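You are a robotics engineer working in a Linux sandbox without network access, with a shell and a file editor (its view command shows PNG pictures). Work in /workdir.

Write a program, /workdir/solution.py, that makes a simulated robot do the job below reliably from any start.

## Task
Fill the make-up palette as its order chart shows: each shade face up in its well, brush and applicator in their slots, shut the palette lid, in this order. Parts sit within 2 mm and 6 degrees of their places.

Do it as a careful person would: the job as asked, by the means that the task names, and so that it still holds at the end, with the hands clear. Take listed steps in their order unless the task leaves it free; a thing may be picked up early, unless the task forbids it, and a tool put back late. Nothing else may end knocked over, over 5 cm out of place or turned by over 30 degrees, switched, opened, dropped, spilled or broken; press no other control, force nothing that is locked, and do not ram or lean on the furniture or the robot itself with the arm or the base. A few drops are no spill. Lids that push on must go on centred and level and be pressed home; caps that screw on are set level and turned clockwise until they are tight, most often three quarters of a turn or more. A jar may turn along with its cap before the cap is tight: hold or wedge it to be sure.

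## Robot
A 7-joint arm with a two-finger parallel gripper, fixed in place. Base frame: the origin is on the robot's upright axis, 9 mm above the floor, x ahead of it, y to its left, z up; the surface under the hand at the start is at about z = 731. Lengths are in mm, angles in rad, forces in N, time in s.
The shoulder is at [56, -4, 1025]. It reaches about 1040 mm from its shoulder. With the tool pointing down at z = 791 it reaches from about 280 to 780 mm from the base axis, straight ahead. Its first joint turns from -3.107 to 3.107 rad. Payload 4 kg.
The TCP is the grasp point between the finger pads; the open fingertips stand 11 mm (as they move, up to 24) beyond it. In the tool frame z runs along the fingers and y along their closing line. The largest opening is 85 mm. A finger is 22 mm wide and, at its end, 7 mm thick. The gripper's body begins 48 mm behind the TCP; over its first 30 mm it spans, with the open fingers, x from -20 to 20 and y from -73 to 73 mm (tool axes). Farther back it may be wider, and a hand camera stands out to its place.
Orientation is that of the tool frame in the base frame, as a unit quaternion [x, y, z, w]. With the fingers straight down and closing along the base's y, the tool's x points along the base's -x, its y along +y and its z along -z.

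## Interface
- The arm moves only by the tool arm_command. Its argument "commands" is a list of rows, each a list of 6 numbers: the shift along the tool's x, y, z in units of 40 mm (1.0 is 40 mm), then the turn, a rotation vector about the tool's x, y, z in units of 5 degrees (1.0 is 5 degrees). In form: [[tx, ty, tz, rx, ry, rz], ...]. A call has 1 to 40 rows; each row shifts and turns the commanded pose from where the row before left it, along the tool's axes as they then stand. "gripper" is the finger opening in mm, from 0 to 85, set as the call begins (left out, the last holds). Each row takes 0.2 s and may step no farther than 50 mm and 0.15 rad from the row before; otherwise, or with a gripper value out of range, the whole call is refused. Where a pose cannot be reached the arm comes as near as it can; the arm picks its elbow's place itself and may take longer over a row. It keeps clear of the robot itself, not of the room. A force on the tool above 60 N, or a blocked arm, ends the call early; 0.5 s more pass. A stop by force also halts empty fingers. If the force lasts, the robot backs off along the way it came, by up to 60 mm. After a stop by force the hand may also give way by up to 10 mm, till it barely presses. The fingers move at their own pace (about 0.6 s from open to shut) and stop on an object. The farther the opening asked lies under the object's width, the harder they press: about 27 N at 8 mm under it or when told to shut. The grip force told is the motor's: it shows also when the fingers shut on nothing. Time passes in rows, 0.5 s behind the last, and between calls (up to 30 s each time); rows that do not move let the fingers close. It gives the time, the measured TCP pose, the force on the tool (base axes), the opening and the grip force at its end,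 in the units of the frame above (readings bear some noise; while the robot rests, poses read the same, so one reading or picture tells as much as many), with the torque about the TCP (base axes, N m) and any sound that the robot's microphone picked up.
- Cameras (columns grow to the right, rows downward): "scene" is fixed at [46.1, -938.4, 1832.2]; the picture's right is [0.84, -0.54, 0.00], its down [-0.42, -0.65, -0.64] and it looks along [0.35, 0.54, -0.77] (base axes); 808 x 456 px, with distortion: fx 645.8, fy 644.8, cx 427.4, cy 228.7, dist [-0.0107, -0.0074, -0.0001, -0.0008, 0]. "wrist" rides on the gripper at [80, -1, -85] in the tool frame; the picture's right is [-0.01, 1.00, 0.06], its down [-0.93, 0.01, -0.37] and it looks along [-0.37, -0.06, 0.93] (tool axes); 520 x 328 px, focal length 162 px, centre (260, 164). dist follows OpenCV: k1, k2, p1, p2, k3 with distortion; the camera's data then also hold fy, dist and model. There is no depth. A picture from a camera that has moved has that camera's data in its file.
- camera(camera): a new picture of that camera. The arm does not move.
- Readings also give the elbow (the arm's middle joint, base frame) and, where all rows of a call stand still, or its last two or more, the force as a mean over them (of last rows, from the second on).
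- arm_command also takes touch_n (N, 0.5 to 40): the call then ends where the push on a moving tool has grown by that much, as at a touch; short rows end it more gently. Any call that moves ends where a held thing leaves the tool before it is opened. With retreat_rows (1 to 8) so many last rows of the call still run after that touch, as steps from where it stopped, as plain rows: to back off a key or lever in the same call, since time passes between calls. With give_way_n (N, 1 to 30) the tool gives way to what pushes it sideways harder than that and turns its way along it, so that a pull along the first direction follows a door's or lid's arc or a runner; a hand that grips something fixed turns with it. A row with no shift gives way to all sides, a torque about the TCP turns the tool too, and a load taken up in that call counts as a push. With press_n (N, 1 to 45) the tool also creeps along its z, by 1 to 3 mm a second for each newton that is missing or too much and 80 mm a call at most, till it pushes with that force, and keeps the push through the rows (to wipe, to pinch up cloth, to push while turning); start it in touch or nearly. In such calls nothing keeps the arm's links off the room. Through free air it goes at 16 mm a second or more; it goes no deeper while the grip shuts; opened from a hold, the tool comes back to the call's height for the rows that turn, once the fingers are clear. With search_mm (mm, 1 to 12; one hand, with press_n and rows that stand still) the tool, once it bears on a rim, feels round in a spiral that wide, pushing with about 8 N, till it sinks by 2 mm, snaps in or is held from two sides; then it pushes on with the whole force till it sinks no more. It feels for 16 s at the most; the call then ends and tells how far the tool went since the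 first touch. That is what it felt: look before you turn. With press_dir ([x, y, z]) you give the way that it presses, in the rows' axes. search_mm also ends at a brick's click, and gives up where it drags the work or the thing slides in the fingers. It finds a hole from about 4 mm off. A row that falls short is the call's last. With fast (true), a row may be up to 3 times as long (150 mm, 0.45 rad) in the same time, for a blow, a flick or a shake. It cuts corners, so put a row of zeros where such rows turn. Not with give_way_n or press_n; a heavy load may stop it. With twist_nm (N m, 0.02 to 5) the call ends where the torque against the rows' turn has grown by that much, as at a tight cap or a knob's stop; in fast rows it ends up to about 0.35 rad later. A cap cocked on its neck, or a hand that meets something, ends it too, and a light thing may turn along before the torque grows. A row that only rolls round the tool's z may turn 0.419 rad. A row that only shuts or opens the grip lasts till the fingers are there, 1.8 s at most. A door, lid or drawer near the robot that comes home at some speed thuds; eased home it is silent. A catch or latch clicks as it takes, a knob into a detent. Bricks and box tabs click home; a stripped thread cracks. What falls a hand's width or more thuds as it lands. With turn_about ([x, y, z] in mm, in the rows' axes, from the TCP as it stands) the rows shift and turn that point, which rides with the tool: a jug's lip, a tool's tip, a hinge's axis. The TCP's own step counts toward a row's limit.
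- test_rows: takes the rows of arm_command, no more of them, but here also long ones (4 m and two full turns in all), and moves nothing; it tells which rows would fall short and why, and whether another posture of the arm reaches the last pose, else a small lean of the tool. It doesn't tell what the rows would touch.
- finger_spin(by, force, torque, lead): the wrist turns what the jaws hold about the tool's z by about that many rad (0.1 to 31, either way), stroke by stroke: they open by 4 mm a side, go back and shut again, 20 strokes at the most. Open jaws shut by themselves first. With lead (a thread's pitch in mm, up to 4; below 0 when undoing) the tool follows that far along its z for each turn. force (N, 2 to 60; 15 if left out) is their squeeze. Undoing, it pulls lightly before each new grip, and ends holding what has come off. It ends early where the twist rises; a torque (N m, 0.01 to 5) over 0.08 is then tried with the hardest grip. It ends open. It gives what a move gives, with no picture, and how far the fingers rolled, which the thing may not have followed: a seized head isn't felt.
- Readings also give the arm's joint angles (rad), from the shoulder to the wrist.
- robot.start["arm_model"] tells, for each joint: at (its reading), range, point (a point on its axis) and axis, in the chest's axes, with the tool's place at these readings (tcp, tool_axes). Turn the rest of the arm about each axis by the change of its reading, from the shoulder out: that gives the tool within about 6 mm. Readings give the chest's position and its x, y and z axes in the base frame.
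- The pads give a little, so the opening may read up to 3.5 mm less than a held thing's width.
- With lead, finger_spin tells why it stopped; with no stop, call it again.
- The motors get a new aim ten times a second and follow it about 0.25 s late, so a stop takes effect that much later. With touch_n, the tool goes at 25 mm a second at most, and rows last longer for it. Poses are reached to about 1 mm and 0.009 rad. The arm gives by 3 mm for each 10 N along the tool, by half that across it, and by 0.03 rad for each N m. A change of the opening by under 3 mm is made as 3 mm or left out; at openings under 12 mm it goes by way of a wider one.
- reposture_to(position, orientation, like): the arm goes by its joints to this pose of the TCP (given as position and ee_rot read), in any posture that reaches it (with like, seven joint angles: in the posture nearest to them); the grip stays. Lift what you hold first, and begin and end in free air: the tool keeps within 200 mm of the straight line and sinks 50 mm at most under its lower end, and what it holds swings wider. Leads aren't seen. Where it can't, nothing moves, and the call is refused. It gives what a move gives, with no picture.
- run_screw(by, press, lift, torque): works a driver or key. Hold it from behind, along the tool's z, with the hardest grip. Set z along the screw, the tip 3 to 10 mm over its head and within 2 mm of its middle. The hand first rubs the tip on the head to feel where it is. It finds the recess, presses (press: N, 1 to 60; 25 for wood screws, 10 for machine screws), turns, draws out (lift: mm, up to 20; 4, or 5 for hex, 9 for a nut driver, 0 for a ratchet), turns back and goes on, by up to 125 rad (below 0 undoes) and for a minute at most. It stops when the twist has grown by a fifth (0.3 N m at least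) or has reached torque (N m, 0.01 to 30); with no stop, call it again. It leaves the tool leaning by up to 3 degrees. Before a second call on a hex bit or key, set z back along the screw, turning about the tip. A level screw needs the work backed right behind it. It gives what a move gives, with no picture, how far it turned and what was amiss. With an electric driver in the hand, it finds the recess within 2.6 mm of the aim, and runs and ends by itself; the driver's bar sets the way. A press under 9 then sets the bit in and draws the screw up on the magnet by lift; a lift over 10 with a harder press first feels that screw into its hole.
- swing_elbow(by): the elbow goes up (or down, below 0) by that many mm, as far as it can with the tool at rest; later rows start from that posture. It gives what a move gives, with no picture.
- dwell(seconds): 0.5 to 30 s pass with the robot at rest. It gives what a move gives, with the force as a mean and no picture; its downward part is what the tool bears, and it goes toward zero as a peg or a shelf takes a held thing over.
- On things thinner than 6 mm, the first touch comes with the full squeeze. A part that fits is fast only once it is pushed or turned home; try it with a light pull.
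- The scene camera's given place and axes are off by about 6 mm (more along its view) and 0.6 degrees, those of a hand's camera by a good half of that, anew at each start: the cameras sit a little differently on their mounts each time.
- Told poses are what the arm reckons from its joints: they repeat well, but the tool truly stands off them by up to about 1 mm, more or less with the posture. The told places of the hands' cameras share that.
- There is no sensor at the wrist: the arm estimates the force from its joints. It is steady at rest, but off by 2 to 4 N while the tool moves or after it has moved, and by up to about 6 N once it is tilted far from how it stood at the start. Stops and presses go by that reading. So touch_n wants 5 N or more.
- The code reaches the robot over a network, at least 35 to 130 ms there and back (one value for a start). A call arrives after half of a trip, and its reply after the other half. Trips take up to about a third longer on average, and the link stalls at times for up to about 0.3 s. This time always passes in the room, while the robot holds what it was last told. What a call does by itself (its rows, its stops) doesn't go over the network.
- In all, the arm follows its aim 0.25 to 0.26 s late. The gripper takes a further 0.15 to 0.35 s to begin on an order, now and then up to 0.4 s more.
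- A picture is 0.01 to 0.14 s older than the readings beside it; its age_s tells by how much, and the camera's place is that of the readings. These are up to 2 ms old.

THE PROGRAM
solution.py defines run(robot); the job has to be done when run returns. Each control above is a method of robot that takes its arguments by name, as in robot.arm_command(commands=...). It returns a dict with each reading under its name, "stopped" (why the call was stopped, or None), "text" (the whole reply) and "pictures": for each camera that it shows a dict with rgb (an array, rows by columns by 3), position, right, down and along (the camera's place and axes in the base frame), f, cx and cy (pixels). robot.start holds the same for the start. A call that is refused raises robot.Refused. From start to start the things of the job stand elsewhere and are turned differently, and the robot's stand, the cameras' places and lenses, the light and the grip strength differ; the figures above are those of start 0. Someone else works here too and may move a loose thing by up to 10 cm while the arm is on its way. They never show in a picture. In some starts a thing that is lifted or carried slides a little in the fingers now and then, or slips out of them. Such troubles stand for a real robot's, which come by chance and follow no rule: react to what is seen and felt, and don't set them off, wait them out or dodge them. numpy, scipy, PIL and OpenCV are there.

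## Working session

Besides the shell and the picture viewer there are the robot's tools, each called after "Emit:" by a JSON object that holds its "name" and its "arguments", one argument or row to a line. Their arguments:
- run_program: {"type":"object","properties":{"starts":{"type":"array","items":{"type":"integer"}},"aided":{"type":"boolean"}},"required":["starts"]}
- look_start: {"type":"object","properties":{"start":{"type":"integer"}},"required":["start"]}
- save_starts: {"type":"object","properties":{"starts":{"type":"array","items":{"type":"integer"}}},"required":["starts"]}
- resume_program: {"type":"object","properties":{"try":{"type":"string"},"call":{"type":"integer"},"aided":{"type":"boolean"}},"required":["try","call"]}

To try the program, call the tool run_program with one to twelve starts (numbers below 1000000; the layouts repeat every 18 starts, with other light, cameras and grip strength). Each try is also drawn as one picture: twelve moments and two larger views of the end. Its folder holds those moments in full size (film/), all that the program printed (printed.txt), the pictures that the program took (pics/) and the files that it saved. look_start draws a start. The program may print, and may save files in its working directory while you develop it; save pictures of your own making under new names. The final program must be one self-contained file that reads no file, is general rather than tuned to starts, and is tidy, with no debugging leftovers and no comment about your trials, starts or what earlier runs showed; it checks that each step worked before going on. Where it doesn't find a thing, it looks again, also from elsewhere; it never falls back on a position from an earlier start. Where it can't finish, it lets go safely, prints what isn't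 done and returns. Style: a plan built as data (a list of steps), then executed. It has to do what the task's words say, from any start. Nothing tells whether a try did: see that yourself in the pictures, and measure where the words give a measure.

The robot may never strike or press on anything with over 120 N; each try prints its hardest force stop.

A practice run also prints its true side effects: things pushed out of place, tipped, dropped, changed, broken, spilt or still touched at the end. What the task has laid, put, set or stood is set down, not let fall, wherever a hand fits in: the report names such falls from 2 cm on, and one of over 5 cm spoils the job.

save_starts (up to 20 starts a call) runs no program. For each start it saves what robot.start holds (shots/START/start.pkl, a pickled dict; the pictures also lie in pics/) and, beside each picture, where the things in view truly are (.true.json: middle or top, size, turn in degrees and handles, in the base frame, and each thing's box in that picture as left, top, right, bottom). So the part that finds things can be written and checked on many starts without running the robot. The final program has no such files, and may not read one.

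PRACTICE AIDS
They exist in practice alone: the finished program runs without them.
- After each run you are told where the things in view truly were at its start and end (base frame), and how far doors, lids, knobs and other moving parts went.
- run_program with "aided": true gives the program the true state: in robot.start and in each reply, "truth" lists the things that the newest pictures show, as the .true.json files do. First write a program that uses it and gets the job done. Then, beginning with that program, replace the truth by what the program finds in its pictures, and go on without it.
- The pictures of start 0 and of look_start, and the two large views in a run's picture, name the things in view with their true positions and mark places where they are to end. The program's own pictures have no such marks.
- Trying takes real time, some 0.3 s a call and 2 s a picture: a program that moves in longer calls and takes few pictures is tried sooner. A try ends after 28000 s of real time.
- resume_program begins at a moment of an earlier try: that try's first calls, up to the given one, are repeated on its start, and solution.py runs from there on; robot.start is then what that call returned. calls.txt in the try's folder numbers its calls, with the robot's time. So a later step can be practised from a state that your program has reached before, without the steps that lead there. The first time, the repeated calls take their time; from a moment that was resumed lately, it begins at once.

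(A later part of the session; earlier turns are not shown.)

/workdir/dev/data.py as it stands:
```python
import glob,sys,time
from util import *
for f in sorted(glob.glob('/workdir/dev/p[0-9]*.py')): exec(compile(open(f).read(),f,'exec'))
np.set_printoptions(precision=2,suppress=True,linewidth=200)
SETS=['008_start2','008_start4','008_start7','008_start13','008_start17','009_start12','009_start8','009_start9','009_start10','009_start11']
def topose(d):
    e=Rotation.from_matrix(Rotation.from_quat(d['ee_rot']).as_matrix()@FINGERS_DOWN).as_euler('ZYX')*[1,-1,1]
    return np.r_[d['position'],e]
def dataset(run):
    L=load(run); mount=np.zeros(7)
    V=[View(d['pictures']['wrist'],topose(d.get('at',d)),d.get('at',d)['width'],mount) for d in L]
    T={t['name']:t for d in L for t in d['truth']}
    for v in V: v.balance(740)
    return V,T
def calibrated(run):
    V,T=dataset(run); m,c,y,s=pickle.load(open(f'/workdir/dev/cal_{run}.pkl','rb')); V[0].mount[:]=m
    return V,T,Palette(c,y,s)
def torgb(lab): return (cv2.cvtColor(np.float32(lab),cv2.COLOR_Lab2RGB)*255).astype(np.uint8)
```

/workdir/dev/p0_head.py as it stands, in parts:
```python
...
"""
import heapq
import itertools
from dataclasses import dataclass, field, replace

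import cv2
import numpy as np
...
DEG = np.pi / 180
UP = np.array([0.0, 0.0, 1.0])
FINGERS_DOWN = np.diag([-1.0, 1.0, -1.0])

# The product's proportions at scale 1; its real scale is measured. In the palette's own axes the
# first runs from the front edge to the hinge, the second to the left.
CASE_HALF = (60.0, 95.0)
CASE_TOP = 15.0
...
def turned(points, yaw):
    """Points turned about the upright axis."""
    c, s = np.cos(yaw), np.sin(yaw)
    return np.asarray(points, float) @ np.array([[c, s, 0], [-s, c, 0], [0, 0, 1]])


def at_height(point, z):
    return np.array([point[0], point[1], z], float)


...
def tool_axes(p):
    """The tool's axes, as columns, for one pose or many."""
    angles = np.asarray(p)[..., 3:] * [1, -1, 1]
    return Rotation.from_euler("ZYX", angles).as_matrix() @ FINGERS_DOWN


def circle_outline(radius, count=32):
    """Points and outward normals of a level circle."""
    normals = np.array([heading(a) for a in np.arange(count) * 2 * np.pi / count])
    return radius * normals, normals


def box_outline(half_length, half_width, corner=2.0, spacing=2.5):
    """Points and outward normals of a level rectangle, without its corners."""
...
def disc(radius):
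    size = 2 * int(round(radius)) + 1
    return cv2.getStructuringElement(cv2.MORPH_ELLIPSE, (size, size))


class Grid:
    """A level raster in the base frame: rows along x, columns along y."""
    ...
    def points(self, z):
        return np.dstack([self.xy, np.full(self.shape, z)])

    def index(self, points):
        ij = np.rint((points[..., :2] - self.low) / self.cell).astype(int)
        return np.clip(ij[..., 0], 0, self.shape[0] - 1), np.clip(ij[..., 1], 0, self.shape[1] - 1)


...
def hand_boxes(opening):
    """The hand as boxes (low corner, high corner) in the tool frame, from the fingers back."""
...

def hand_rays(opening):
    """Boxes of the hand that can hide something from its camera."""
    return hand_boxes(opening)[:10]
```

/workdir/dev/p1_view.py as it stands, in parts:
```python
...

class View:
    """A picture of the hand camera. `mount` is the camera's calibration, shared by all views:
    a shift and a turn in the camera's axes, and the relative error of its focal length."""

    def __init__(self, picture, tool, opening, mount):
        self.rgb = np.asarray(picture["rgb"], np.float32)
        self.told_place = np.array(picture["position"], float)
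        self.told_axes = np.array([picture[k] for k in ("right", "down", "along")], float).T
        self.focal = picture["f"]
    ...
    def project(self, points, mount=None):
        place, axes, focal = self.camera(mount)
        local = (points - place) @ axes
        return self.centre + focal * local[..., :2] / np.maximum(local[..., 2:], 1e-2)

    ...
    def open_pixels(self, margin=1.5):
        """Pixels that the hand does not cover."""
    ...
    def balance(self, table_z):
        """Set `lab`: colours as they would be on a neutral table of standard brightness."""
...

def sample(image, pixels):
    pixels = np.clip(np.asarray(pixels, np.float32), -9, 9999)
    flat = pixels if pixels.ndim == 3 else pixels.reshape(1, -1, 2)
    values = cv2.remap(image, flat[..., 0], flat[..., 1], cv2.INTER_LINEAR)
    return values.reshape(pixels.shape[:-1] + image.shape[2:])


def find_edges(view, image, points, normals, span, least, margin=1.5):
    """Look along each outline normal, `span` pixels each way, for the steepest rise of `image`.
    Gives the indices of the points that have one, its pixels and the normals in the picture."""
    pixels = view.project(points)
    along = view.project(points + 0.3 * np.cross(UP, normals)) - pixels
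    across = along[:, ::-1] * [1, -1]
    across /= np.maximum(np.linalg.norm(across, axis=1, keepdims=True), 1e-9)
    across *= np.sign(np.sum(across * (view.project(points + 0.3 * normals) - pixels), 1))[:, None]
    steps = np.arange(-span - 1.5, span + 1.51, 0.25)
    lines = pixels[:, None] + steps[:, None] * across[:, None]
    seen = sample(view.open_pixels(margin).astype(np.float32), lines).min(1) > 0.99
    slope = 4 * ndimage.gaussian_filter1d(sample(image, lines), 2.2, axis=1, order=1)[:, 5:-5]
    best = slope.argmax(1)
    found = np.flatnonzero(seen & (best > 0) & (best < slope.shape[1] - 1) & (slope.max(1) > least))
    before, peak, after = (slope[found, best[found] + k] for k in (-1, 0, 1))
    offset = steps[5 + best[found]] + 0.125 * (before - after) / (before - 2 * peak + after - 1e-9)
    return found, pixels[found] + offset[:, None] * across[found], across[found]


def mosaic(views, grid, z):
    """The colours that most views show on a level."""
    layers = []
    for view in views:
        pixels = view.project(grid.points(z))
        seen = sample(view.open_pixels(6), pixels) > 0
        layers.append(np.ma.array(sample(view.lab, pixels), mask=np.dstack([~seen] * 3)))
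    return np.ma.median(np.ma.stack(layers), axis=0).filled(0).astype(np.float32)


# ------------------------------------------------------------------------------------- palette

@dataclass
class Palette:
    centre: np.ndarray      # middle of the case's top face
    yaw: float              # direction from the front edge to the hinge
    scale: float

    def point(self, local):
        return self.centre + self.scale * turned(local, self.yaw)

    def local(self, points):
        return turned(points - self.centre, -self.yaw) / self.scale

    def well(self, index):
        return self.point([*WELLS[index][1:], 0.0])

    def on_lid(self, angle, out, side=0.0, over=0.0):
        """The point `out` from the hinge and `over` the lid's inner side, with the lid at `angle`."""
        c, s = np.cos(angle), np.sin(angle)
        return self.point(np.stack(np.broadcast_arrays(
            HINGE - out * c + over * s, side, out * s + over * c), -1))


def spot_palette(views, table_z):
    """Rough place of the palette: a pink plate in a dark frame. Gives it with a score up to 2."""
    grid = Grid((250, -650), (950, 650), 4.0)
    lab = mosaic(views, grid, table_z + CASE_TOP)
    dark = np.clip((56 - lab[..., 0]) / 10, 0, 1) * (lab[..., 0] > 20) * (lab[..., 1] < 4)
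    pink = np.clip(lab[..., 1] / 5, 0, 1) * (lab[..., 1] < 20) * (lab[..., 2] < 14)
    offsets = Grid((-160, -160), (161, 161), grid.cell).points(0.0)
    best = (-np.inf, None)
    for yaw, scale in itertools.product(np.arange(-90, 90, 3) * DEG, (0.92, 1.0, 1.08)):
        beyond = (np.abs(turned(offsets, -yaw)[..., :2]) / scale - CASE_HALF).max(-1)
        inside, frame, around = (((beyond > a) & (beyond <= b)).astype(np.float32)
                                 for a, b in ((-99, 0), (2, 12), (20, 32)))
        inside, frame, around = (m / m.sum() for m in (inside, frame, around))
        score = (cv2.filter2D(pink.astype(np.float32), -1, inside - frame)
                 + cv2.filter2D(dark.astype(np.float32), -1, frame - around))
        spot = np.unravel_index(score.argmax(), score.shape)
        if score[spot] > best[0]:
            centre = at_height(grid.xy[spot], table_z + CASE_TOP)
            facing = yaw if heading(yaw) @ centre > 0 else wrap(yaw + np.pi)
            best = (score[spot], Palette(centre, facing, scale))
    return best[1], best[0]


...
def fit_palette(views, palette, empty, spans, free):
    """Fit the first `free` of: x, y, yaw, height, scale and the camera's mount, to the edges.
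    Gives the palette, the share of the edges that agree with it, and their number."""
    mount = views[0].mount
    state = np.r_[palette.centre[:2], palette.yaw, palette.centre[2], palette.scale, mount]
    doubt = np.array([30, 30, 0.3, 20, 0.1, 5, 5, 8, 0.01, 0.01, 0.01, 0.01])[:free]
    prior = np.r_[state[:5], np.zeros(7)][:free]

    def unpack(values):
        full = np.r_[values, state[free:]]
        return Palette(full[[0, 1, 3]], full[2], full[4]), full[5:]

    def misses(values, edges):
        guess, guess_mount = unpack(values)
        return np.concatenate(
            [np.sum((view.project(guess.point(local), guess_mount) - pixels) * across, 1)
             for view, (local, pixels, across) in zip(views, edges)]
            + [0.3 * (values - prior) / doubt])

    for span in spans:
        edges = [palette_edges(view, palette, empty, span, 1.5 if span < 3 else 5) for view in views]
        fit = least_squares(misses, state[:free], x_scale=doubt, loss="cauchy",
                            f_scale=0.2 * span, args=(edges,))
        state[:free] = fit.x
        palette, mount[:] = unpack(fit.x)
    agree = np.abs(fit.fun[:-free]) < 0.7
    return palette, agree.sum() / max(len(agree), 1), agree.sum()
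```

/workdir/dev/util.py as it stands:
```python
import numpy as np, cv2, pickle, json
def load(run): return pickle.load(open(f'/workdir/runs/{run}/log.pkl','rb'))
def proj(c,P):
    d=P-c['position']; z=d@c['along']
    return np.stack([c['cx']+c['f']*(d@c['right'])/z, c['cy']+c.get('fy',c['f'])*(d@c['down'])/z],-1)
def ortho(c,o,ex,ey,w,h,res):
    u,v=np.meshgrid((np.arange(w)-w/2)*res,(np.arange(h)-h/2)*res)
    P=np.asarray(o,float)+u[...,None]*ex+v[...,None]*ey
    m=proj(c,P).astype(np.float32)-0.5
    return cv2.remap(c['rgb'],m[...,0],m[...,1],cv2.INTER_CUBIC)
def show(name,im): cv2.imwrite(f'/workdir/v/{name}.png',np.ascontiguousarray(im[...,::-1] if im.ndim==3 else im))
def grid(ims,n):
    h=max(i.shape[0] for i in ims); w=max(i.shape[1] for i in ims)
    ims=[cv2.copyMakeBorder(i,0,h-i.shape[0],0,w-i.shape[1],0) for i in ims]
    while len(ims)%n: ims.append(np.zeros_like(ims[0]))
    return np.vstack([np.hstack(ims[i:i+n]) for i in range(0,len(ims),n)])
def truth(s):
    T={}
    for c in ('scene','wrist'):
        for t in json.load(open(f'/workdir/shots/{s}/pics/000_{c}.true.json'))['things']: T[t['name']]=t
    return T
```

View /workdir/v/a.png

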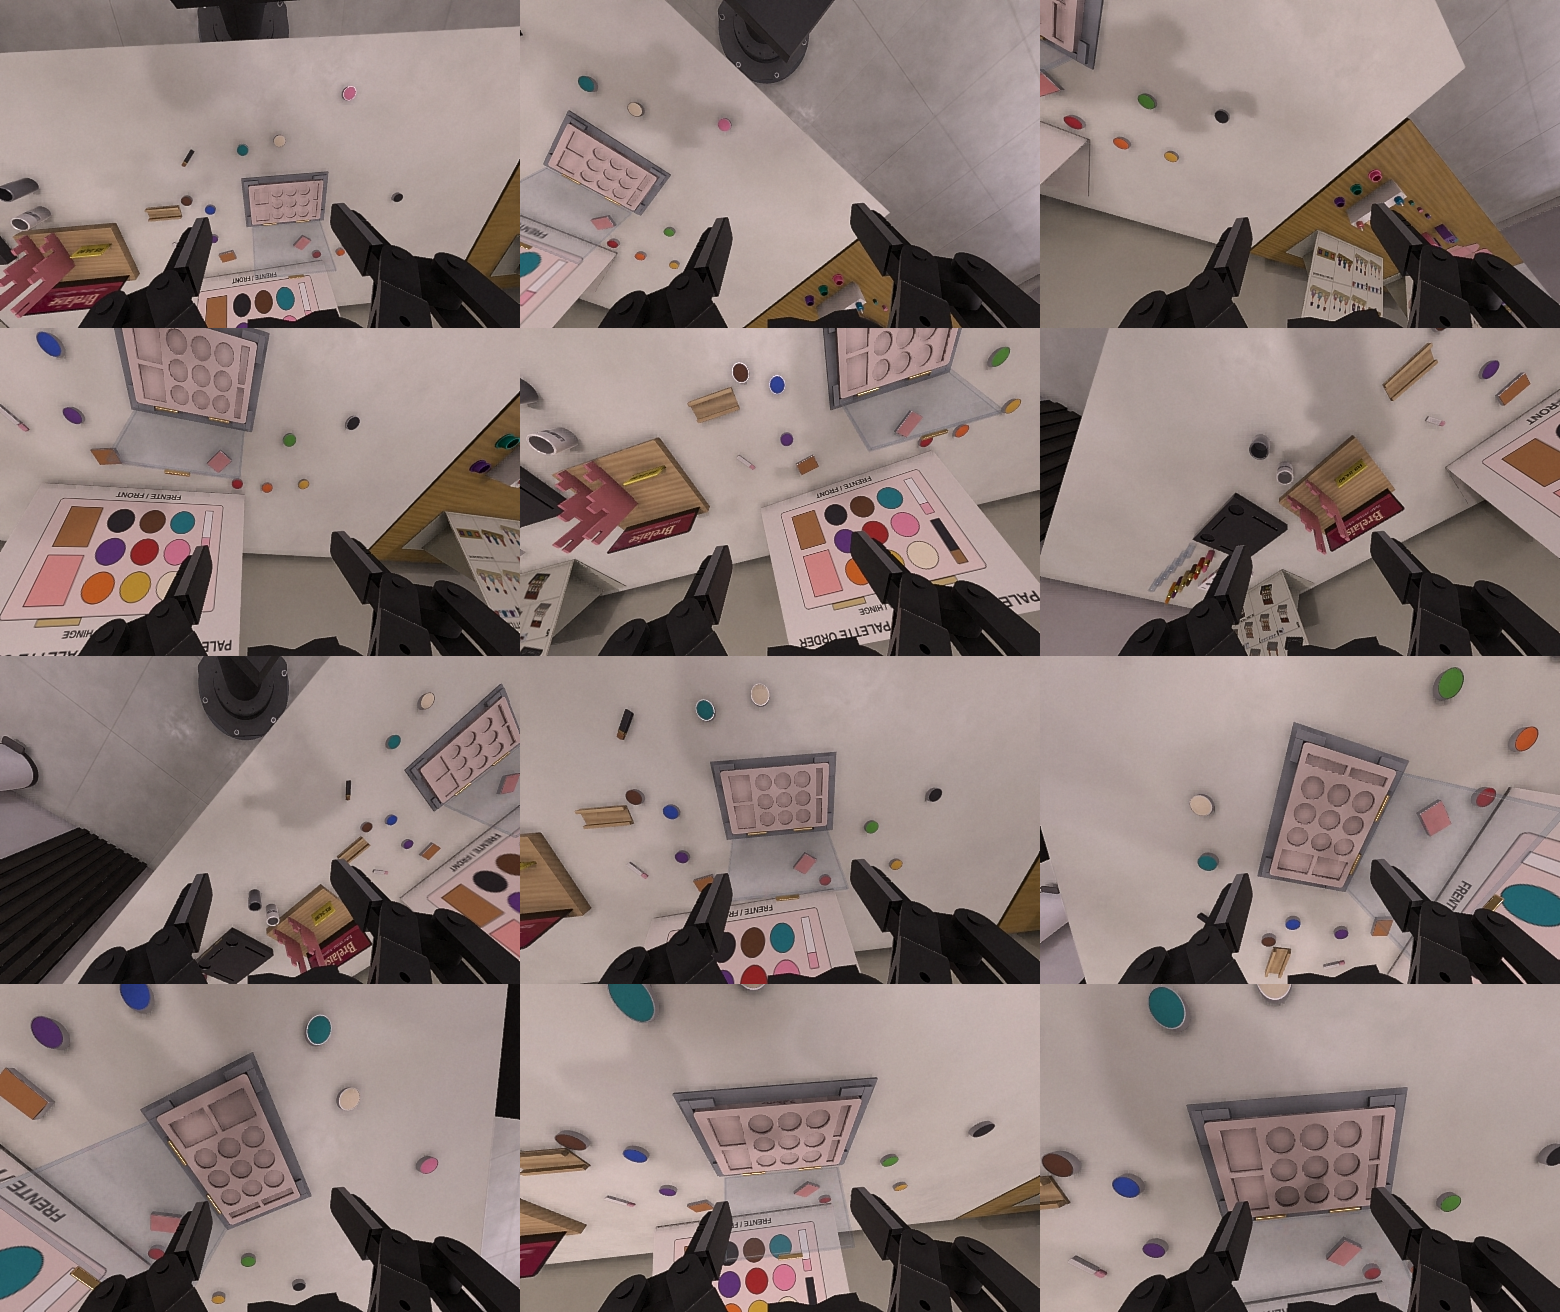

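```bash
cd /workdir/dev; cat > t2.py <<'E'
from data import *
for run in SETS[:5]:
    V,T,P=calibrated(run)
    out=[]
    for v in V:
        pts=P.point(np.array([[a,b,-15] for a in np.arange(-200,-90,10) for b in np.arange(-150,150,10)]))
        px=v.project(pts); ok=sample(v.open_pixels(6),px)>0
        if ok.sum()>50: out.append(np.median(sample(v.rgb,px)[ok],0).astype(int).tolist())
    print(run,out)
E
python t2.py
```

```text
008_start2 [[179, 176, 163], [179, 177, 162], [157, 155, 143], [181, 179, 165], [158, 153, 142], [191, 188, 175], [141, 139, 129], [173, 171, 158]]
008_start4 [[134, 137, 128], [141, 144, 135], [130, 132, 124], [144, 146, 138], [146, 149, 141], [134, 136, 127], [141, 143, 135], [141, 145, 136]]
008_start7 [[163, 148, 144], [164, 148, 144], [162, 147, 141], [165, 150, 145], [167, 150, 146], [175, 158, 154], [175, 159, 155], [171, 155, 151], [175, 159, 154]]
008_start13 [[140, 138, 129], [145, 143, 134], [157, 155, 145], [157, 154, 145], [153, 151, 142], [167, 164, 154], [162, 161, 151], [143, 142, 134]]
008_start17 [[160, 151, 133], [162, 153, 135], [166, 156, 138], [173, 163, 145], [164, 155, 138], [164, 155, 137], [172, 162, 144], [146, 139, 123], [163, 154, 138]]
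```

```bash
cd /workdir/dev; python - <<'E'
s=open('p1_view.py').read()
a=s.index('class View:'); b=s.index('def sample(')
new='''@dataclass
class Lens:
    """What is learnt about the hand camera: the error of its mount (a shift and a turn in its
    own axes) and the tint that it gives the bare table."""
    mount: np.ndarray = field(default_factory=lambda: np.zeros(6))
    tint: np.ndarray = field(default_factory=lambda: np.zeros(3))


class View:
    """A picture of the hand camera, with the pose and the opening at which it was taken."""

    def __init__(self, picture, tool, opening, lens):
        self.rgb = np.asarray(picture["rgb"], np.float32)
        self.told_place = np.array(picture["position"], float)
        self.told_axes = np.array([picture[k] for k in ("right", "down", "along")], float).T
        self.focal = picture["f"]
        self.centre = np.array([picture["cx"], picture["cy"]]) - 0.5
        self.tool, self.opening, self.lens = tool, opening, lens
        self.masks = {}

    def camera(self, mount=None):
        mount = self.lens.mount if mount is None else mount
        return (self.told_place + self.told_axes @ mount[:3],
                self.told_axes @ cv2.Rodrigues(mount[3:])[0])

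    @property
    def place(self):
        return self.camera()[0]

    def project(self, points, mount=None):
        place, axes = self.camera(mount)
        local = (points - place) @ axes
        return self.centre + self.focal * local[..., :2] / np.maximum(local[..., 2:], 1e-2)

    def on_plane(self, pixels, point, normal=UP):
        place, axes = self.camera()
        rays = (pixels - self.centre) / self.focal @ axes[:, :2].T + axes[:, 2]
        return place + rays * ((point - place) @ normal) / np.minimum(rays @ normal, -1e-3)[..., None]

    def open_pixels(self, margin):
        """1 where the hand, grown by `margin`, does not cover the picture."""
        if margin not in self.masks:
            mask = np.zeros(self.rgb.shape[:2], np.float32)
            mask[1:-1, 1:-1] = 1
            axes = tool_axes(self.tool)
            for low, high in hand_boxes(self.opening)[:SEEN_BOXES]:
                limits = zip(np.subtract(low, margin), np.add(high, margin))
                corners = np.array(list(itertools.product(*limits))) @ axes.T + self.tool[:3]
                pixels = np.clip(self.project(corners), -4000, 4000)
                cv2.fillConvexPoly(mask, cv2.convexHull(np.rint(pixels).astype(np.int32)), 0)
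            self.masks[margin] = mask
        return self.masks[margin]

    def sees(self, points, margin=4.0):
        return sample(self.open_pixels(margin), self.project(points)) > 0.99

    def colours(self, points):
        return sample(self.lab, self.project(points))

    @cached_property
    def coarse(self):
        """Logarithms of the colours at a quarter of the size, and where they may show the table."""
        logs = np.log(cv2.blur(self.rgb, (5, 5))[2::4, 2::4] + 2)
        rows, columns = np.indices(logs.shape[:2]) * 4 + 2
        spots = self.on_plane(np.dstack([columns, rows]), TABLE_GUESS * UP)
        span = np.linalg.norm(spots[..., :2], axis=-1)
        return logs, (span > 280) & (span < 1000) & (self.open_pixels(4.0)[2::4, 2::4] > 0)

    @cached_property
    def lab(self):
        """Lab colours as they would be in even light on a neutral grey table."""
        logs, usable = self.coarse
        plain = usable & (np.linalg.norm(tints(logs) - self.lens.tint, axis=-1) < 0.06)
        level = np.percentile(logs[plain if plain.sum() > 50 else usable].mean(1), 60)
        table = np.float32(self.lens.tint + np.full(logs.shape, level))
        for sigma in (20, 10, 5):
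            excess = logs - table
            plain = np.float32(usable & (np.linalg.norm(tints(excess), axis=-1) < 0.04)
                               & (np.abs(excess.mean(-1)) < 0.25))
            table += (cv2.GaussianBlur(excess * plain[..., None], (0, 0), sigma)
                      / (cv2.GaussianBlur(plain, (0, 0), sigma)[..., None] + 0.05))
        table = np.exp(cv2.resize(table, self.rgb.shape[1::-1]))
        return cv2.cvtColor(np.clip(0.6 * self.rgb / table, 0, 1), cv2.COLOR_RGB2Lab)


def tints(logs):
    return logs - logs.mean(-1, keepdims=True)


def table_tint(views):
    """The commonest tint among the brighter pixels."""
    logs = np.vstack([view.coarse[0][view.coarse[1]] for view in views])
    spread = tints(logs[logs.sum(1) > np.percentile(logs.sum(1), 30)])
    tint = np.median(spread, axis=0)
    for _ in range(4):
        distance = np.linalg.norm(spread - tint, axis=1)
        tint = spread[distance <= np.percentile(distance, 60)].mean(0)
    return tint


'''
s=s[:a]+new+s[b:]
s=s.replace("sample(view.open_pixels(margin).astype(np.float32), lines)","sample(view.open_pixels(margin), lines)")
a=s.index('def mosaic('); b=s.index('# ------------------------------------------------------------------------------------- palette')
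s=s[:a]+'''def mosaic(views, points):
    """The colours that most views show at these points, and how many views show them."""
    seen = np.array([view.sees(points) for view in views])
    layers = np.sort(np.where(seen[..., None], [view.colours(points) for view in views], np.inf), 0)
    count = seen.sum(0)
    middle = [np.take_along_axis(layers, k[None, ..., None], 0)[0]
              for k in (np.maximum(count - 1, 0) // 2, count // 2)]
    return np.float32(np.where(count[..., None] > 0, sum(middle) / 2, BARE)), count


'''+s[b:]
s=s.replace("def spot_palette(views, table_z):","def spot_palette(views):").replace("lab = mosaic(views, grid, table_z + CASE_TOP)","lab, _ = mosaic(views, grid.points(TABLE_GUESS + CASE_TOP))").replace("at_height(grid.xy[spot], table_z + CASE_TOP)","at_height(grid.xy[spot], TABLE_GUESS + CASE_TOP)")
s=s.replace("mount = views[0].mount","mount = views[0].lens.mount").replace("0.01, 0.01, 0.01, 0.01])","0.01, 0.01, 0.01])").replace("np.zeros(7)","np.zeros(6)")
open('p1_view.py','w').write(s)
s=open('p0_head.py').read()
s=s[:s.index('\n\ndef hand_rays')]
s=s.replace("import heapq\n","").replace("from dataclasses import dataclass, field, replace\n","from dataclasses import dataclass, field, replace\nfrom functools import cached_property\n")
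s=s.replace("FINGERS_DOWN = np.diag([-1.0, 1.0, -1.0])\n","""FINGERS_DOWN = np.diag([-1.0, 1.0, -1.0])
SEEN_BOXES = 10                         # so many boxes of the hand can show in its camera
TABLE_GUESS = 740.0                     # only for the first look; the height is then measured
BARE = np.array([62.5, 0.0, 0.0])       # Lab colour of the table in a balanced picture
""")
open('p0_head.py','w').write(s)
s=open('data.py').read()
s=s.replace("mount=np.zeros(7)","mount=Lens()").replace("    for v in V: v.balance(740)\n","    mount.tint=table_tint(V[:8])\n").replace("V[0].mount[:]=m","V[0].lens.mount[:]=m")
open('data.py','w').write(s)
E
cat > t1.py <<'E'
from data import *
ims=[]
for run in SETS:
    V,T=dataset(run); t0=time.time()
    P,sc=spot_palette(V[:8]); c=T['palette case']; m=V[0].lens.mount
    print(run,'true',c['centre'][:2],c['foot_top_z'][1],c['yaw']+90,round(c['size'][0]/190,3),'spot',P.centre,round(P.yaw/DEG),P.scale,round(float(sc),2))
    P,sh,n=fit_palette(V[8:9],P,range(13),(6,4,2),3)
    P,sh,n=fit_palette(V[8:],P,range(13),(8,6,4,2.5,1.5,1.5),11)
    print('   cal',P.centre,round(P.yaw/DEG,2),round(P.scale,4),round(sh,2),n,m[:3],m[3:6]/DEG,round(time.time()-t0,1))
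    pickle.dump((m,P.centre,P.yaw,P.scale),open(f'cal_{run}.pkl','wb'))
    ims.append(torgb(mosaic(V[:13],Grid((200,-700),(1000,750),2.).points(P.centre[2]-7))[0]))
show('a',grid(ims[:6],2))
E
python t1.py
```

```text
008_start2 true [580.0, 197.0] 759.0 4.0 1.021 spot [578. 198. 755.] 3 1.08 1.58
   cal [579.68 197.3  757.29] 4.06 1.0234 0.92 2945 [-1.17  1.03  1.76] [ 0.23 -0.08  0.37] 1.4
008_start4 true [644.0, 242.0] 750.0 41.0 1.016 spot [642. 226. 755.] 42 1.08 1.43
   cal [645.06 241.05 748.13] 40.82 1.0221 0.93 2949 [ 0.9   0.65 -1.17] [-0.35  0.02  0.16] 1.2
008_start7 true [584.0, 58.0] 750.0 -1.0 0.942 spot [578.  62. 755.] -3 1.0 1.43
   cal [584.87  59.55 747.11] -1.28 0.9533 0.91 2808 [-3.68  2.15  1.14] [ 0.22 -0.19 -0.19] 1.2
008_start13 true [607.0, 167.0] 748.0 4.0 0.984 spot [598. 170. 755.] 3 1.0 1.39
   cal [606.59 167.45 746.51] 3.81 0.993 0.93 2874 [-3.75  2.59 -5.34] [ 0.02 -0.23 -0.12] 1.3
008_start17 true [612.0, -131.0] 756.0 -5.0 0.932 spot [ 606. -130.  755.] -3 1.0 1.52
   cal [ 612.11 -131.13  755.49] -5.24 0.94 0.95 2870 [-3.33  1.53  0.44] [-0.24 -0.12  0.03] 1.3
009_start12 true [543.0, 199.0] 750.0 1.0 1.037 spot [542. 194. 755.] 0 1.08 1.37
   cal [543.44 198.99 750.43] 1.22 1.0444 0.93 2953 [  0.23  -0.28 -11.27] [ 0.48 -0.17 -0.56] 1.3
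009_start8 true [579.0, 7.0] 756.0 -4.0 1.068 spot [574.  14. 755.] -3 1.08 1.76
   cal [579.35   6.83 755.2 ] -4.35 1.0751 0.91 2959 [-3.22  5.2   1.25] [ 0.31 -0.4   0.05] 1.3
009_start9 true [600.0, 48.0] 749.0 -2.0 1.058 spot [590.  50. 755.] -3 1.08 1.66
   cal [600.36  47.82 747.96] -2.1 1.0661 0.94 2987 [-2.89  2.3   2.36] [-0.26 -0.16  0.41] 1.3
009_start10 true [564.0, -44.0] 760.0 0.0 1.074 spot [566. -46. 755.] 0 1.08 1.45
   cal [564.03 -43.61 758.72] -0.07 1.0846 0.94 2954 [ 0.65 -3.5   0.92] [ 0.1  -0.11  0.16] 1.2
009_start11 true [582.0, 47.0] 756.0 -2.0 0.974 spot [586.  50. 755.] 0 1.0 1.43
   cal [582.2   48.79 755.24] -1.68 0.9799 0.92 2881 [-2.03 -0.35  6.67] [ 0.35 -0.06  0.39] 1.2
```

View /workdir/v/a.png

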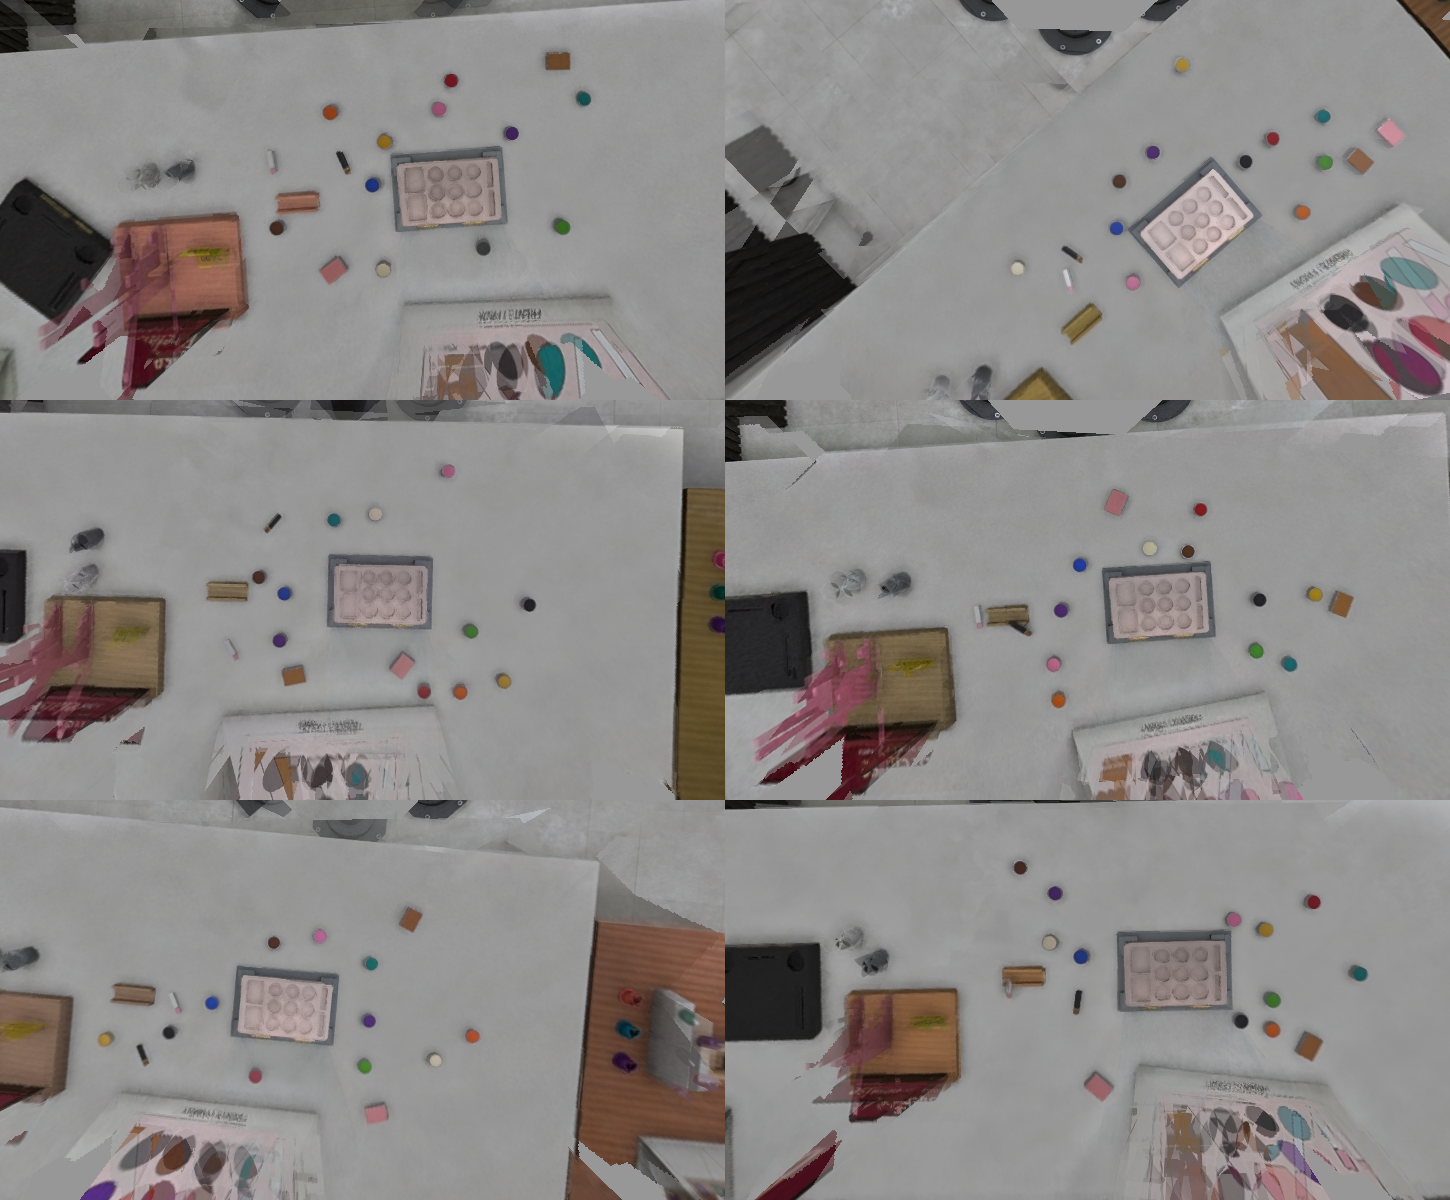

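```bash
cd /workdir/dev; cat > t2.py <<'E'
from data import *
ims=[]
for run in SETS:
    V,T,P=calibrated(run)
    for n in ('eye brush','sponge applicator'):
        t=T[n]; c=np.array(t['centre']); c[2]=P.centre[2]-9*P.scale
        pts=c+P.scale*turned(Grid((-36,-18),(36,18),.4).points(0),np.radians(t['yaw']+90))
        vs=sorted([v for v in V if v.sees(pts).all()],key=lambda v:-np.linalg.norm(np.ptp(v.project(pts).reshape(-1,2),axis=0)))
        ims+= [torgb(vs[0].colours(pts)),torgb(mosaic(V,pts)[0])]
        m=mosaic(V,pts)[0]
        print(run,n[:4],t['tilt'],[m[i,45].round().astype(int).tolist() for i in (60,112,138)])
show('a',grid(ims,16))
E
python t2.py
```

```text
008_start2 eye  0 [[14, 1, -1], [30, 1, 13], [30, 5, 15]]
008_start2 spon 0 [[63, -1, 1], [51, 10, 0], [50, 14, -1]]
008_start4 eye  0 [[18, 1, -2], [42, 3, 12], [42, 5, 7]]
008_start4 spon 0 [[77, 0, -2], [64, 9, -3], [62, 11, -3]]
008_start7 eye  0 [[15, 2, -1], [13, 2, 8], [28, 7, 12]]
008_start7 spon 0 [[62, 1, -2], [61, 2, -3], [49, 16, -2]]
008_start13 eye  21 [[26, 1, 9], [34, 1, 11], [31, 5, 14]]
008_start13 spon 0 [[69, 0, -1], [64, 4, -1], [54, 18, 0]]
008_start17 eye  0 [[14, 1, 0], [25, 1, 9], [33, 4, 9]]
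008_start17 spon 0 [[69, -1, 0], [64, 4, -2], [54, 18, -2]]
009_start12 eye  0 [[13, 1, -1], [13, -1, 6], [29, 4, 16]]
009_start12 spon 23 [[41, 5, 10], [55, 2, 1], [46, 16, 2]]
009_start8 eye  90 [[15, 1, -2], [21, 1, 6], [49, 1, 2]]
009_start8 spon 0 [[68, 1, -3], [65, 3, -3], [53, 16, -3]]
009_start9 eye  0 [[13, 1, -1], [13, 2, 3], [28, 7, 13]]
009_start9 spon 0 [[65, 0, 1], [66, 1, 0], [52, 19, -1]]
009_start10 eye  0 [[16, 1, -2], [25, 1, 6], [33, 5, 11]]
009_start10 spon 0 [[73, 0, -1], [68, 3, -1], [57, 13, -2]]
009_start11 eye  0 [[14, 1, 1], [16, 1, 9], [32, 5, 18]]
009_start11 spon 0 [[73, -1, 0], [74, 0, 0], [58, 17, 1]]
```

View /workdir/v/a.png

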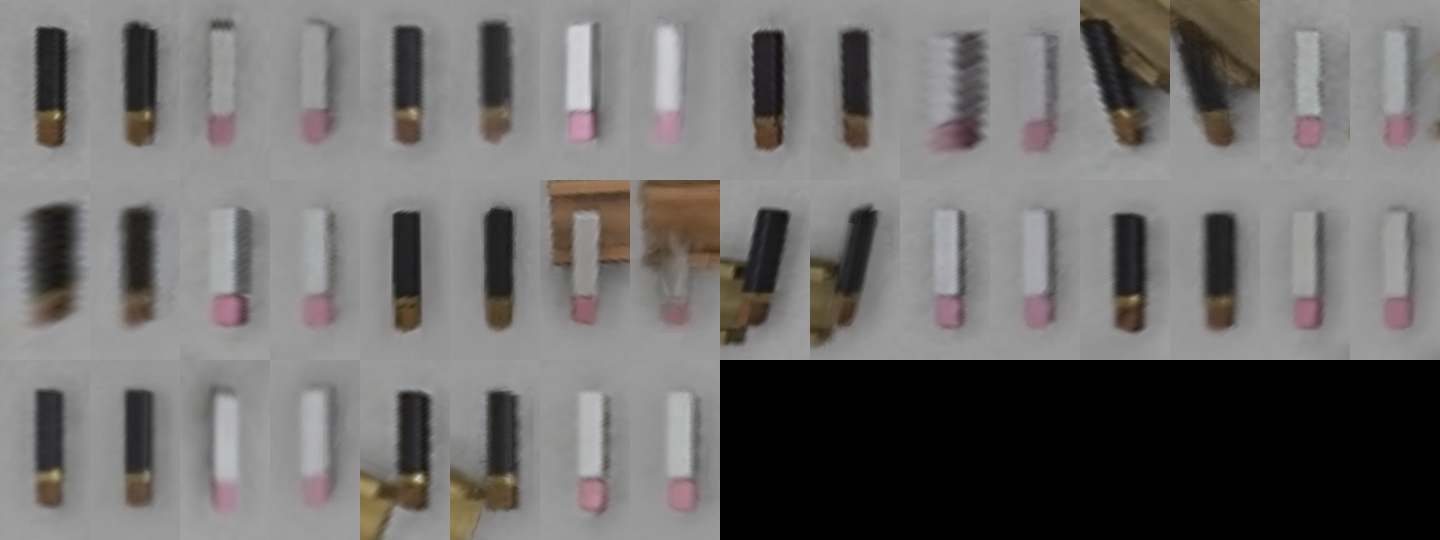

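```bash
cd /workdir/dev; cat > p2_find.py <<'E'


# --------------------------------------------------------------------------------------- parts

@dataclass(eq=False)
class Part:
    kind: str
    centre: np.ndarray      # middle of the top face
    yaw: float              # direction of the long side; for a tool, of its tip
    colours: np.ndarray     # Lab colours of the body and of the tip
    pitch: float = 0.0      # how much it rises toward `yaw`
    bank: float = 0.0

    def point(self, local, scale):
        axes = Rotation.from_euler("ZYX", [self.yaw, -self.pitch, self.bank]).as_matrix()
        return self.centre + scale * np.asarray(local, float) @ axes.T


def colour_spots(kind):
    """Points at which to read the colours of a part's body and of its tip."""
    ring, _ = circle_outline(1.0, 6)
    if kind == "tool":
        return np.array([ring * [10, 1.5, 0] - [7, 0, 0], ring * 1.5 + [18.5, 0, 0]])
    return np.array([ring * 4, ring * 7])


def find_shapes(lab, cell, kind, least):
    """Patches of a part's shape that are even inside and differ from all that surrounds them.
    Gives their scores, raster places and directions, the best first."""
    length, width, _ = PART_SIZE[kind]
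    if kind == "round":
        points, normals = circle_outline(width / 2, 12)
    else:
        points, normals = box_outline(length / 2, width / 2, corner=4.5, spacing=9.0)
    inner, outer, cores = points - 4.5 * normals, points + 3.5 * normals, 0 * points
    if kind == "tool":
        keep = np.abs(inner[:, 0] - 10) > 3
        inner, outer = inner[keep], (points + 2.5 * normals)[keep]
        cores = np.where(inner[:, :1] > 10, [18.5, 0, 0], [-7, 0, 0])
    pad = int(40 / cell)
    padded = cv2.copyMakeBorder(lab * np.float32([0.7, 1, 1]), *[pad] * 4, cv2.BORDER_REPLICATE)

    def contrast(pair, yaw):
        a, b = (padded[i:i + lab.shape[0], j:j + lab.shape[1]]
                for i, j, _ in pad + np.rint(turned(pair, yaw) / cell).astype(int))
        return cv2.transform(cv2.absdiff(a, b), np.ones((1, 3), np.float32))

    yaws = np.arange(0, {"round": 1, "oblong": 180, "tool": 360}[kind], 10) * DEG
    scores = []
    for yaw in yaws:
        noise = 3 + np.mean([contrast(pair, yaw) for pair in zip(inner, cores)], axis=0)
        clear = [step / (step + noise) for step in (contrast(p, yaw) for p in zip(inner, outer))]
        score = np.mean(clear, axis=0) - np.std(clear, axis=0)
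        if kind == "tool":
            score *= np.clip(contrast(colour_spots(kind).mean(1), yaw) / 12, 0, 1)
        scores.append(score)
    best, turn = np.max(scores, axis=0), np.argmax(scores, axis=0)
    peaks = np.argwhere((best > least) & (best >= cv2.dilate(best, disc(12 / cell))))
    return sorted(((best[i, j], (i, j), yaws[turn[i, j]]) for i, j in peaks), reverse=True)
E
cat > t3.py <<'E'
from data import *
ims=[]
KIND=lambda n:'round' if 'eyeshadow' in n else 'oblong' if n in('pink blusher','brown bronzer') else 'tool' if n in('eye brush','sponge applicator') else None
for run in SETS:
    V,T,P=calibrated(run); t0=time.time()
    G=Grid((250,-650),(900,720),2.); pts=G.points(P.centre[2]-7.5*P.scale)
    lab,n=mosaic(V,pts); im=torgb(lab)
    print(run,end=' ')
    for kind,col in (('round',(255,0,0)),('oblong',(0,255,0)),('tool',(0,0,255))):
        F=find_shapes(lab,2/P.scale,kind,0.25); tr=[];fa=[]
        for s,ij,y in F:
            d={n:np.linalg.norm(np.array(t['centre'][:2])-G.xy[ij]) for n,t in T.items() if KIND(n)}
            n=min(d,key=d.get)
            if d[n]<8 and KIND(n)==kind: tr.append(round(float(s),2))
            else: fa.append(round(float(s),2)*(-1 if d[n]<30 else 1))
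            if s>(0.35 if kind=='tool' else 0.5): cv2.circle(im,(int(ij[1]),int(ij[0])),{'round':10,'oblong':16,'tool':3}[kind],col,1)
        print(kind,len(tr),tr[-2:],fa[:5],end=' | ')
    print(round(time.time()-t0,1)); ims.append(im)
show('a',grid(ims[:6],2))
E
python t3.py
```

```text
008_start2 round 11 [0.78, 0.7] [0.7, 0.68, 0.65, 0.64, 0.59] | oblong 2 [0.86, 0.8] [0.52, 0.48, 0.48, 0.47, 0.46] | tool 2 [0.85, 0.67] [0.74, 0.73, 0.71, 0.7, 0.68] | 1.7
008_start4 round 11 [0.84, 0.72] [0.62, 0.57, 0.57, 0.49, 0.48] | oblong 2 [0.76, 0.74] [0.5, 0.47, 0.46, 0.45, 0.45] | tool 2 [0.82, 0.79] [0.81, 0.69, 0.69, 0.67, 0.66] | 1.5
008_start7 round 11 [0.69, 0.68] [0.48, 0.46, 0.45, 0.45, 0.44] | oblong 2 [0.73, 0.67] [0.53, 0.52, 0.49, 0.44, 0.44] | tool 2 [0.88, 0.56] [0.78, 0.75, 0.74, 0.73, 0.72] | 1.3
008_start13 round 11 [0.76, 0.75] [0.58, 0.58, 0.57, 0.53, -0.52] | oblong 2 [0.79, 0.62] [0.55, 0.5, 0.48, 0.45, 0.44] | tool 2 [0.69, 0.68] [0.71, -0.68, 0.67, 0.66, 0.66] | 1.3
008_start17 round 11 [0.71, 0.63] [0.58, 0.58, 0.57, 0.55, 0.53] | oblong 2 [0.76, 0.62] [0.5, 0.48, 0.47, 0.46, 0.43] | tool 2 [0.78, 0.64] [0.77, 0.73, 0.71, -0.7, 0.68] | 1.3
009_start12 round 11 [0.78, 0.68] [0.76, 0.58, 0.58, 0.55, 0.53] | oblong 2 [0.73, 0.61] [0.52, 0.49, 0.47, 0.47, 0.47] | tool 1 [0.89] [0.77, 0.77, 0.76, 0.74, 0.74] | 1.3
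009_start8 round 11 [0.82, 0.68] [0.72, 0.71, 0.66, 0.58, 0.57] | oblong 2 [0.84, 0.83] [0.5, 0.48, 0.47, 0.47, 0.45] | tool 2 [0.84, 0.75] [0.75, 0.74, 0.72, 0.71, 0.71] | 1.3
009_start9 round 11 [0.74, 0.68] [0.53, 0.51, 0.5, 0.5, 0.49] | oblong 2 [0.84, 0.78] [0.55, 0.5, 0.48, 0.46, 0.46] | tool 2 [0.86, 0.67] [0.75, 0.72, 0.72, 0.72, 0.71] | 1.4
009_start10 round 11 [0.72, 0.68] [0.72, 0.72, 0.58, 0.53, 0.5] | oblong 2 [0.76, 0.68] [0.45, 0.45, 0.44, 0.39, 0.39] | tool 2 [0.86, 0.72] [-0.68, 0.66, 0.66, 0.65, 0.65] | 1.3
009_start11 round 11 [0.76, 0.75] [0.56, 0.48, 0.47, 0.47, 0.46] | oblong 2 [0.83, 0.69] [0.52, 0.46, 0.44, 0.44, 0.42] | tool 2 [0.79, 0.74] [0.76, 0.76, 0.73, 0.72, 0.72] | 1.3
```

View /workdir/v/a.png

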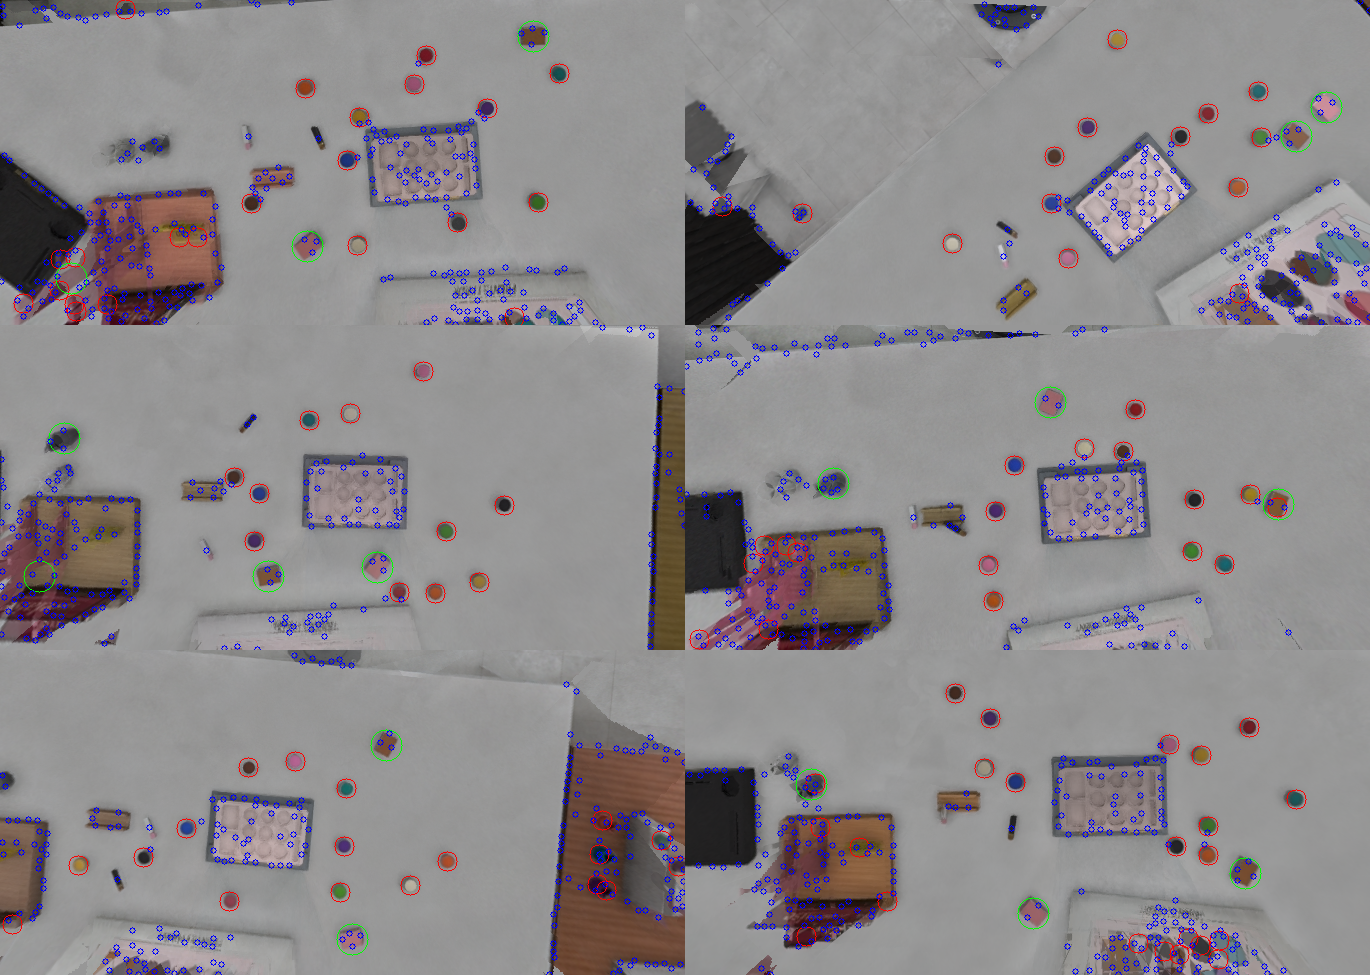

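```bash
cd /workdir/dev; cat > p3_chart.py <<'E'


# --------------------------------------------------------------------------------------- chart

@dataclass
class Chart:
    """The order chart: a drawing of the palette, hinge side up, on a leaning board."""
    centre: np.ndarray
    yaw: float
    slope: float
    scale: float

    @property
    def axes(self):
        return Rotation.from_euler("ZY", [self.yaw, -self.slope]).as_matrix()

    def point(self, local):
        return self.centre + self.scale * np.asarray(local, float) @ self.axes.T

    def local(self, points):
        return (points - self.centre) @ self.axes / self.scale


def chart_discs(view, guess):
    """The drawn round wells that a view shows: their places in the drawing and their pixels."""
    wells = np.array([(a, b, 0.0) for kind, a, b in WELLS if kind == "round"])
    grid = Grid((-130, -240), (130, 240), 1.5)
    lab, _ = mosaic([view], guess.point(grid.points(0.0)))
    discs = np.array([at_height(grid.xy[spot], 0.0)
                      for _, spot, _ in find_shapes(lab, grid.cell, "round", 0.6)]).reshape(-1, 3)
    best = (6, None, None)
    for middle, zoom in itertools.product(discs, np.arange(0.75, 1.3, 0.05)):
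        gaps = np.linalg.norm((middle + zoom * (wells - wells.mean(0)))[:, None] - discs, axis=-1)
        hit = gaps.min(1) < 10
        if hit.sum() > best[0]:
            best = (hit.sum(), wells[hit], view.project(guess.point(discs[gaps.argmin(1)[hit]])))
    return best[1:]


def find_chart(views, palette):
    """The chart behind the palette, or None unless two views show its round wells."""
    guess = Chart(palette.centre + turned([300, 0, 115], palette.yaw), palette.yaw, 60 * DEG, 1.7)
    sightings = [(view, *chart_discs(view, guess)) for view in views]
    sightings = [sighting for sighting in sightings if sighting[1] is not None]
    if len(sightings) < 2:
        return None
    prior = np.r_[guess.centre, guess.yaw, guess.slope, guess.scale]
    doubt = np.array([100, 100, 100, 0.3, 0.2, 0.2])

    def misses(values):
        chart = Chart(values[:3], *values[3:])
        return np.concatenate([(view.project(chart.point(wells)) - pixels).ravel()
                               for view, wells, pixels in sightings] + [(values - prior) / doubt])

    fit = least_squares(misses, prior, x_scale=doubt, loss="soft_l1")
    print(len(sightings), np.median(np.abs(fit.fun)))
    return Chart(fit.x[:3], *fit.x[3:]) if np.median(np.abs(fit.fun)) < 2 else None
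E
cat > t4.py <<'E'
from data import *
ims=[]
for run in SETS:
    V,T,P=calibrated(run); t0=time.time()
    C=find_chart(V,P); t=T.get('palette order chart')
    if C is None: print(run,None); continue
    print(run,P.local(C.centre)*P.scale,round(C.yaw/DEG,1),round(C.slope/DEG,1),round(C.scale,3),'true',t['yaw']+90,turned(t['centre']-C.centre,-C.yaw)/C.scale,np.array(t['size'])/C.scale,round(time.time()-t0,1))
    ims.append(torgb(mosaic(V,C.point(Grid((-110,-140),(110,140),.6).points(0)))[0])[::-1,::-1])
show('a',grid(ims[:6],3))
E
python t4.py
```

```text
008_start2 None
008_start4 None
008_start7 None
2 0.36671968135983946
008_start13 [280.54  14.56  99.4 ] 10.6 59.7 1.589 true 11.0 [18.22  0.02  6.98] [248.52 113.88 156.67] 0.3
3 0.40146964796154694Traceback (most recent call last):
  File "/workdir/dev/t4.py", line 7, in <module>
    print(run,P.local(C.centre)*P.scale,round(C.yaw/DEG,1),round(C.slope/DEG,1),round(C.scale,3),'true',t['yaw']+90,turned(t['centre']-C.centre,-C.yaw)/C.scale,np.array(t['size'])/C.scale,round(time.time()-t0,1))
                                                                                                        ~^^^^^^^
TypeError: 'NoneType' object is not subscriptable
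```

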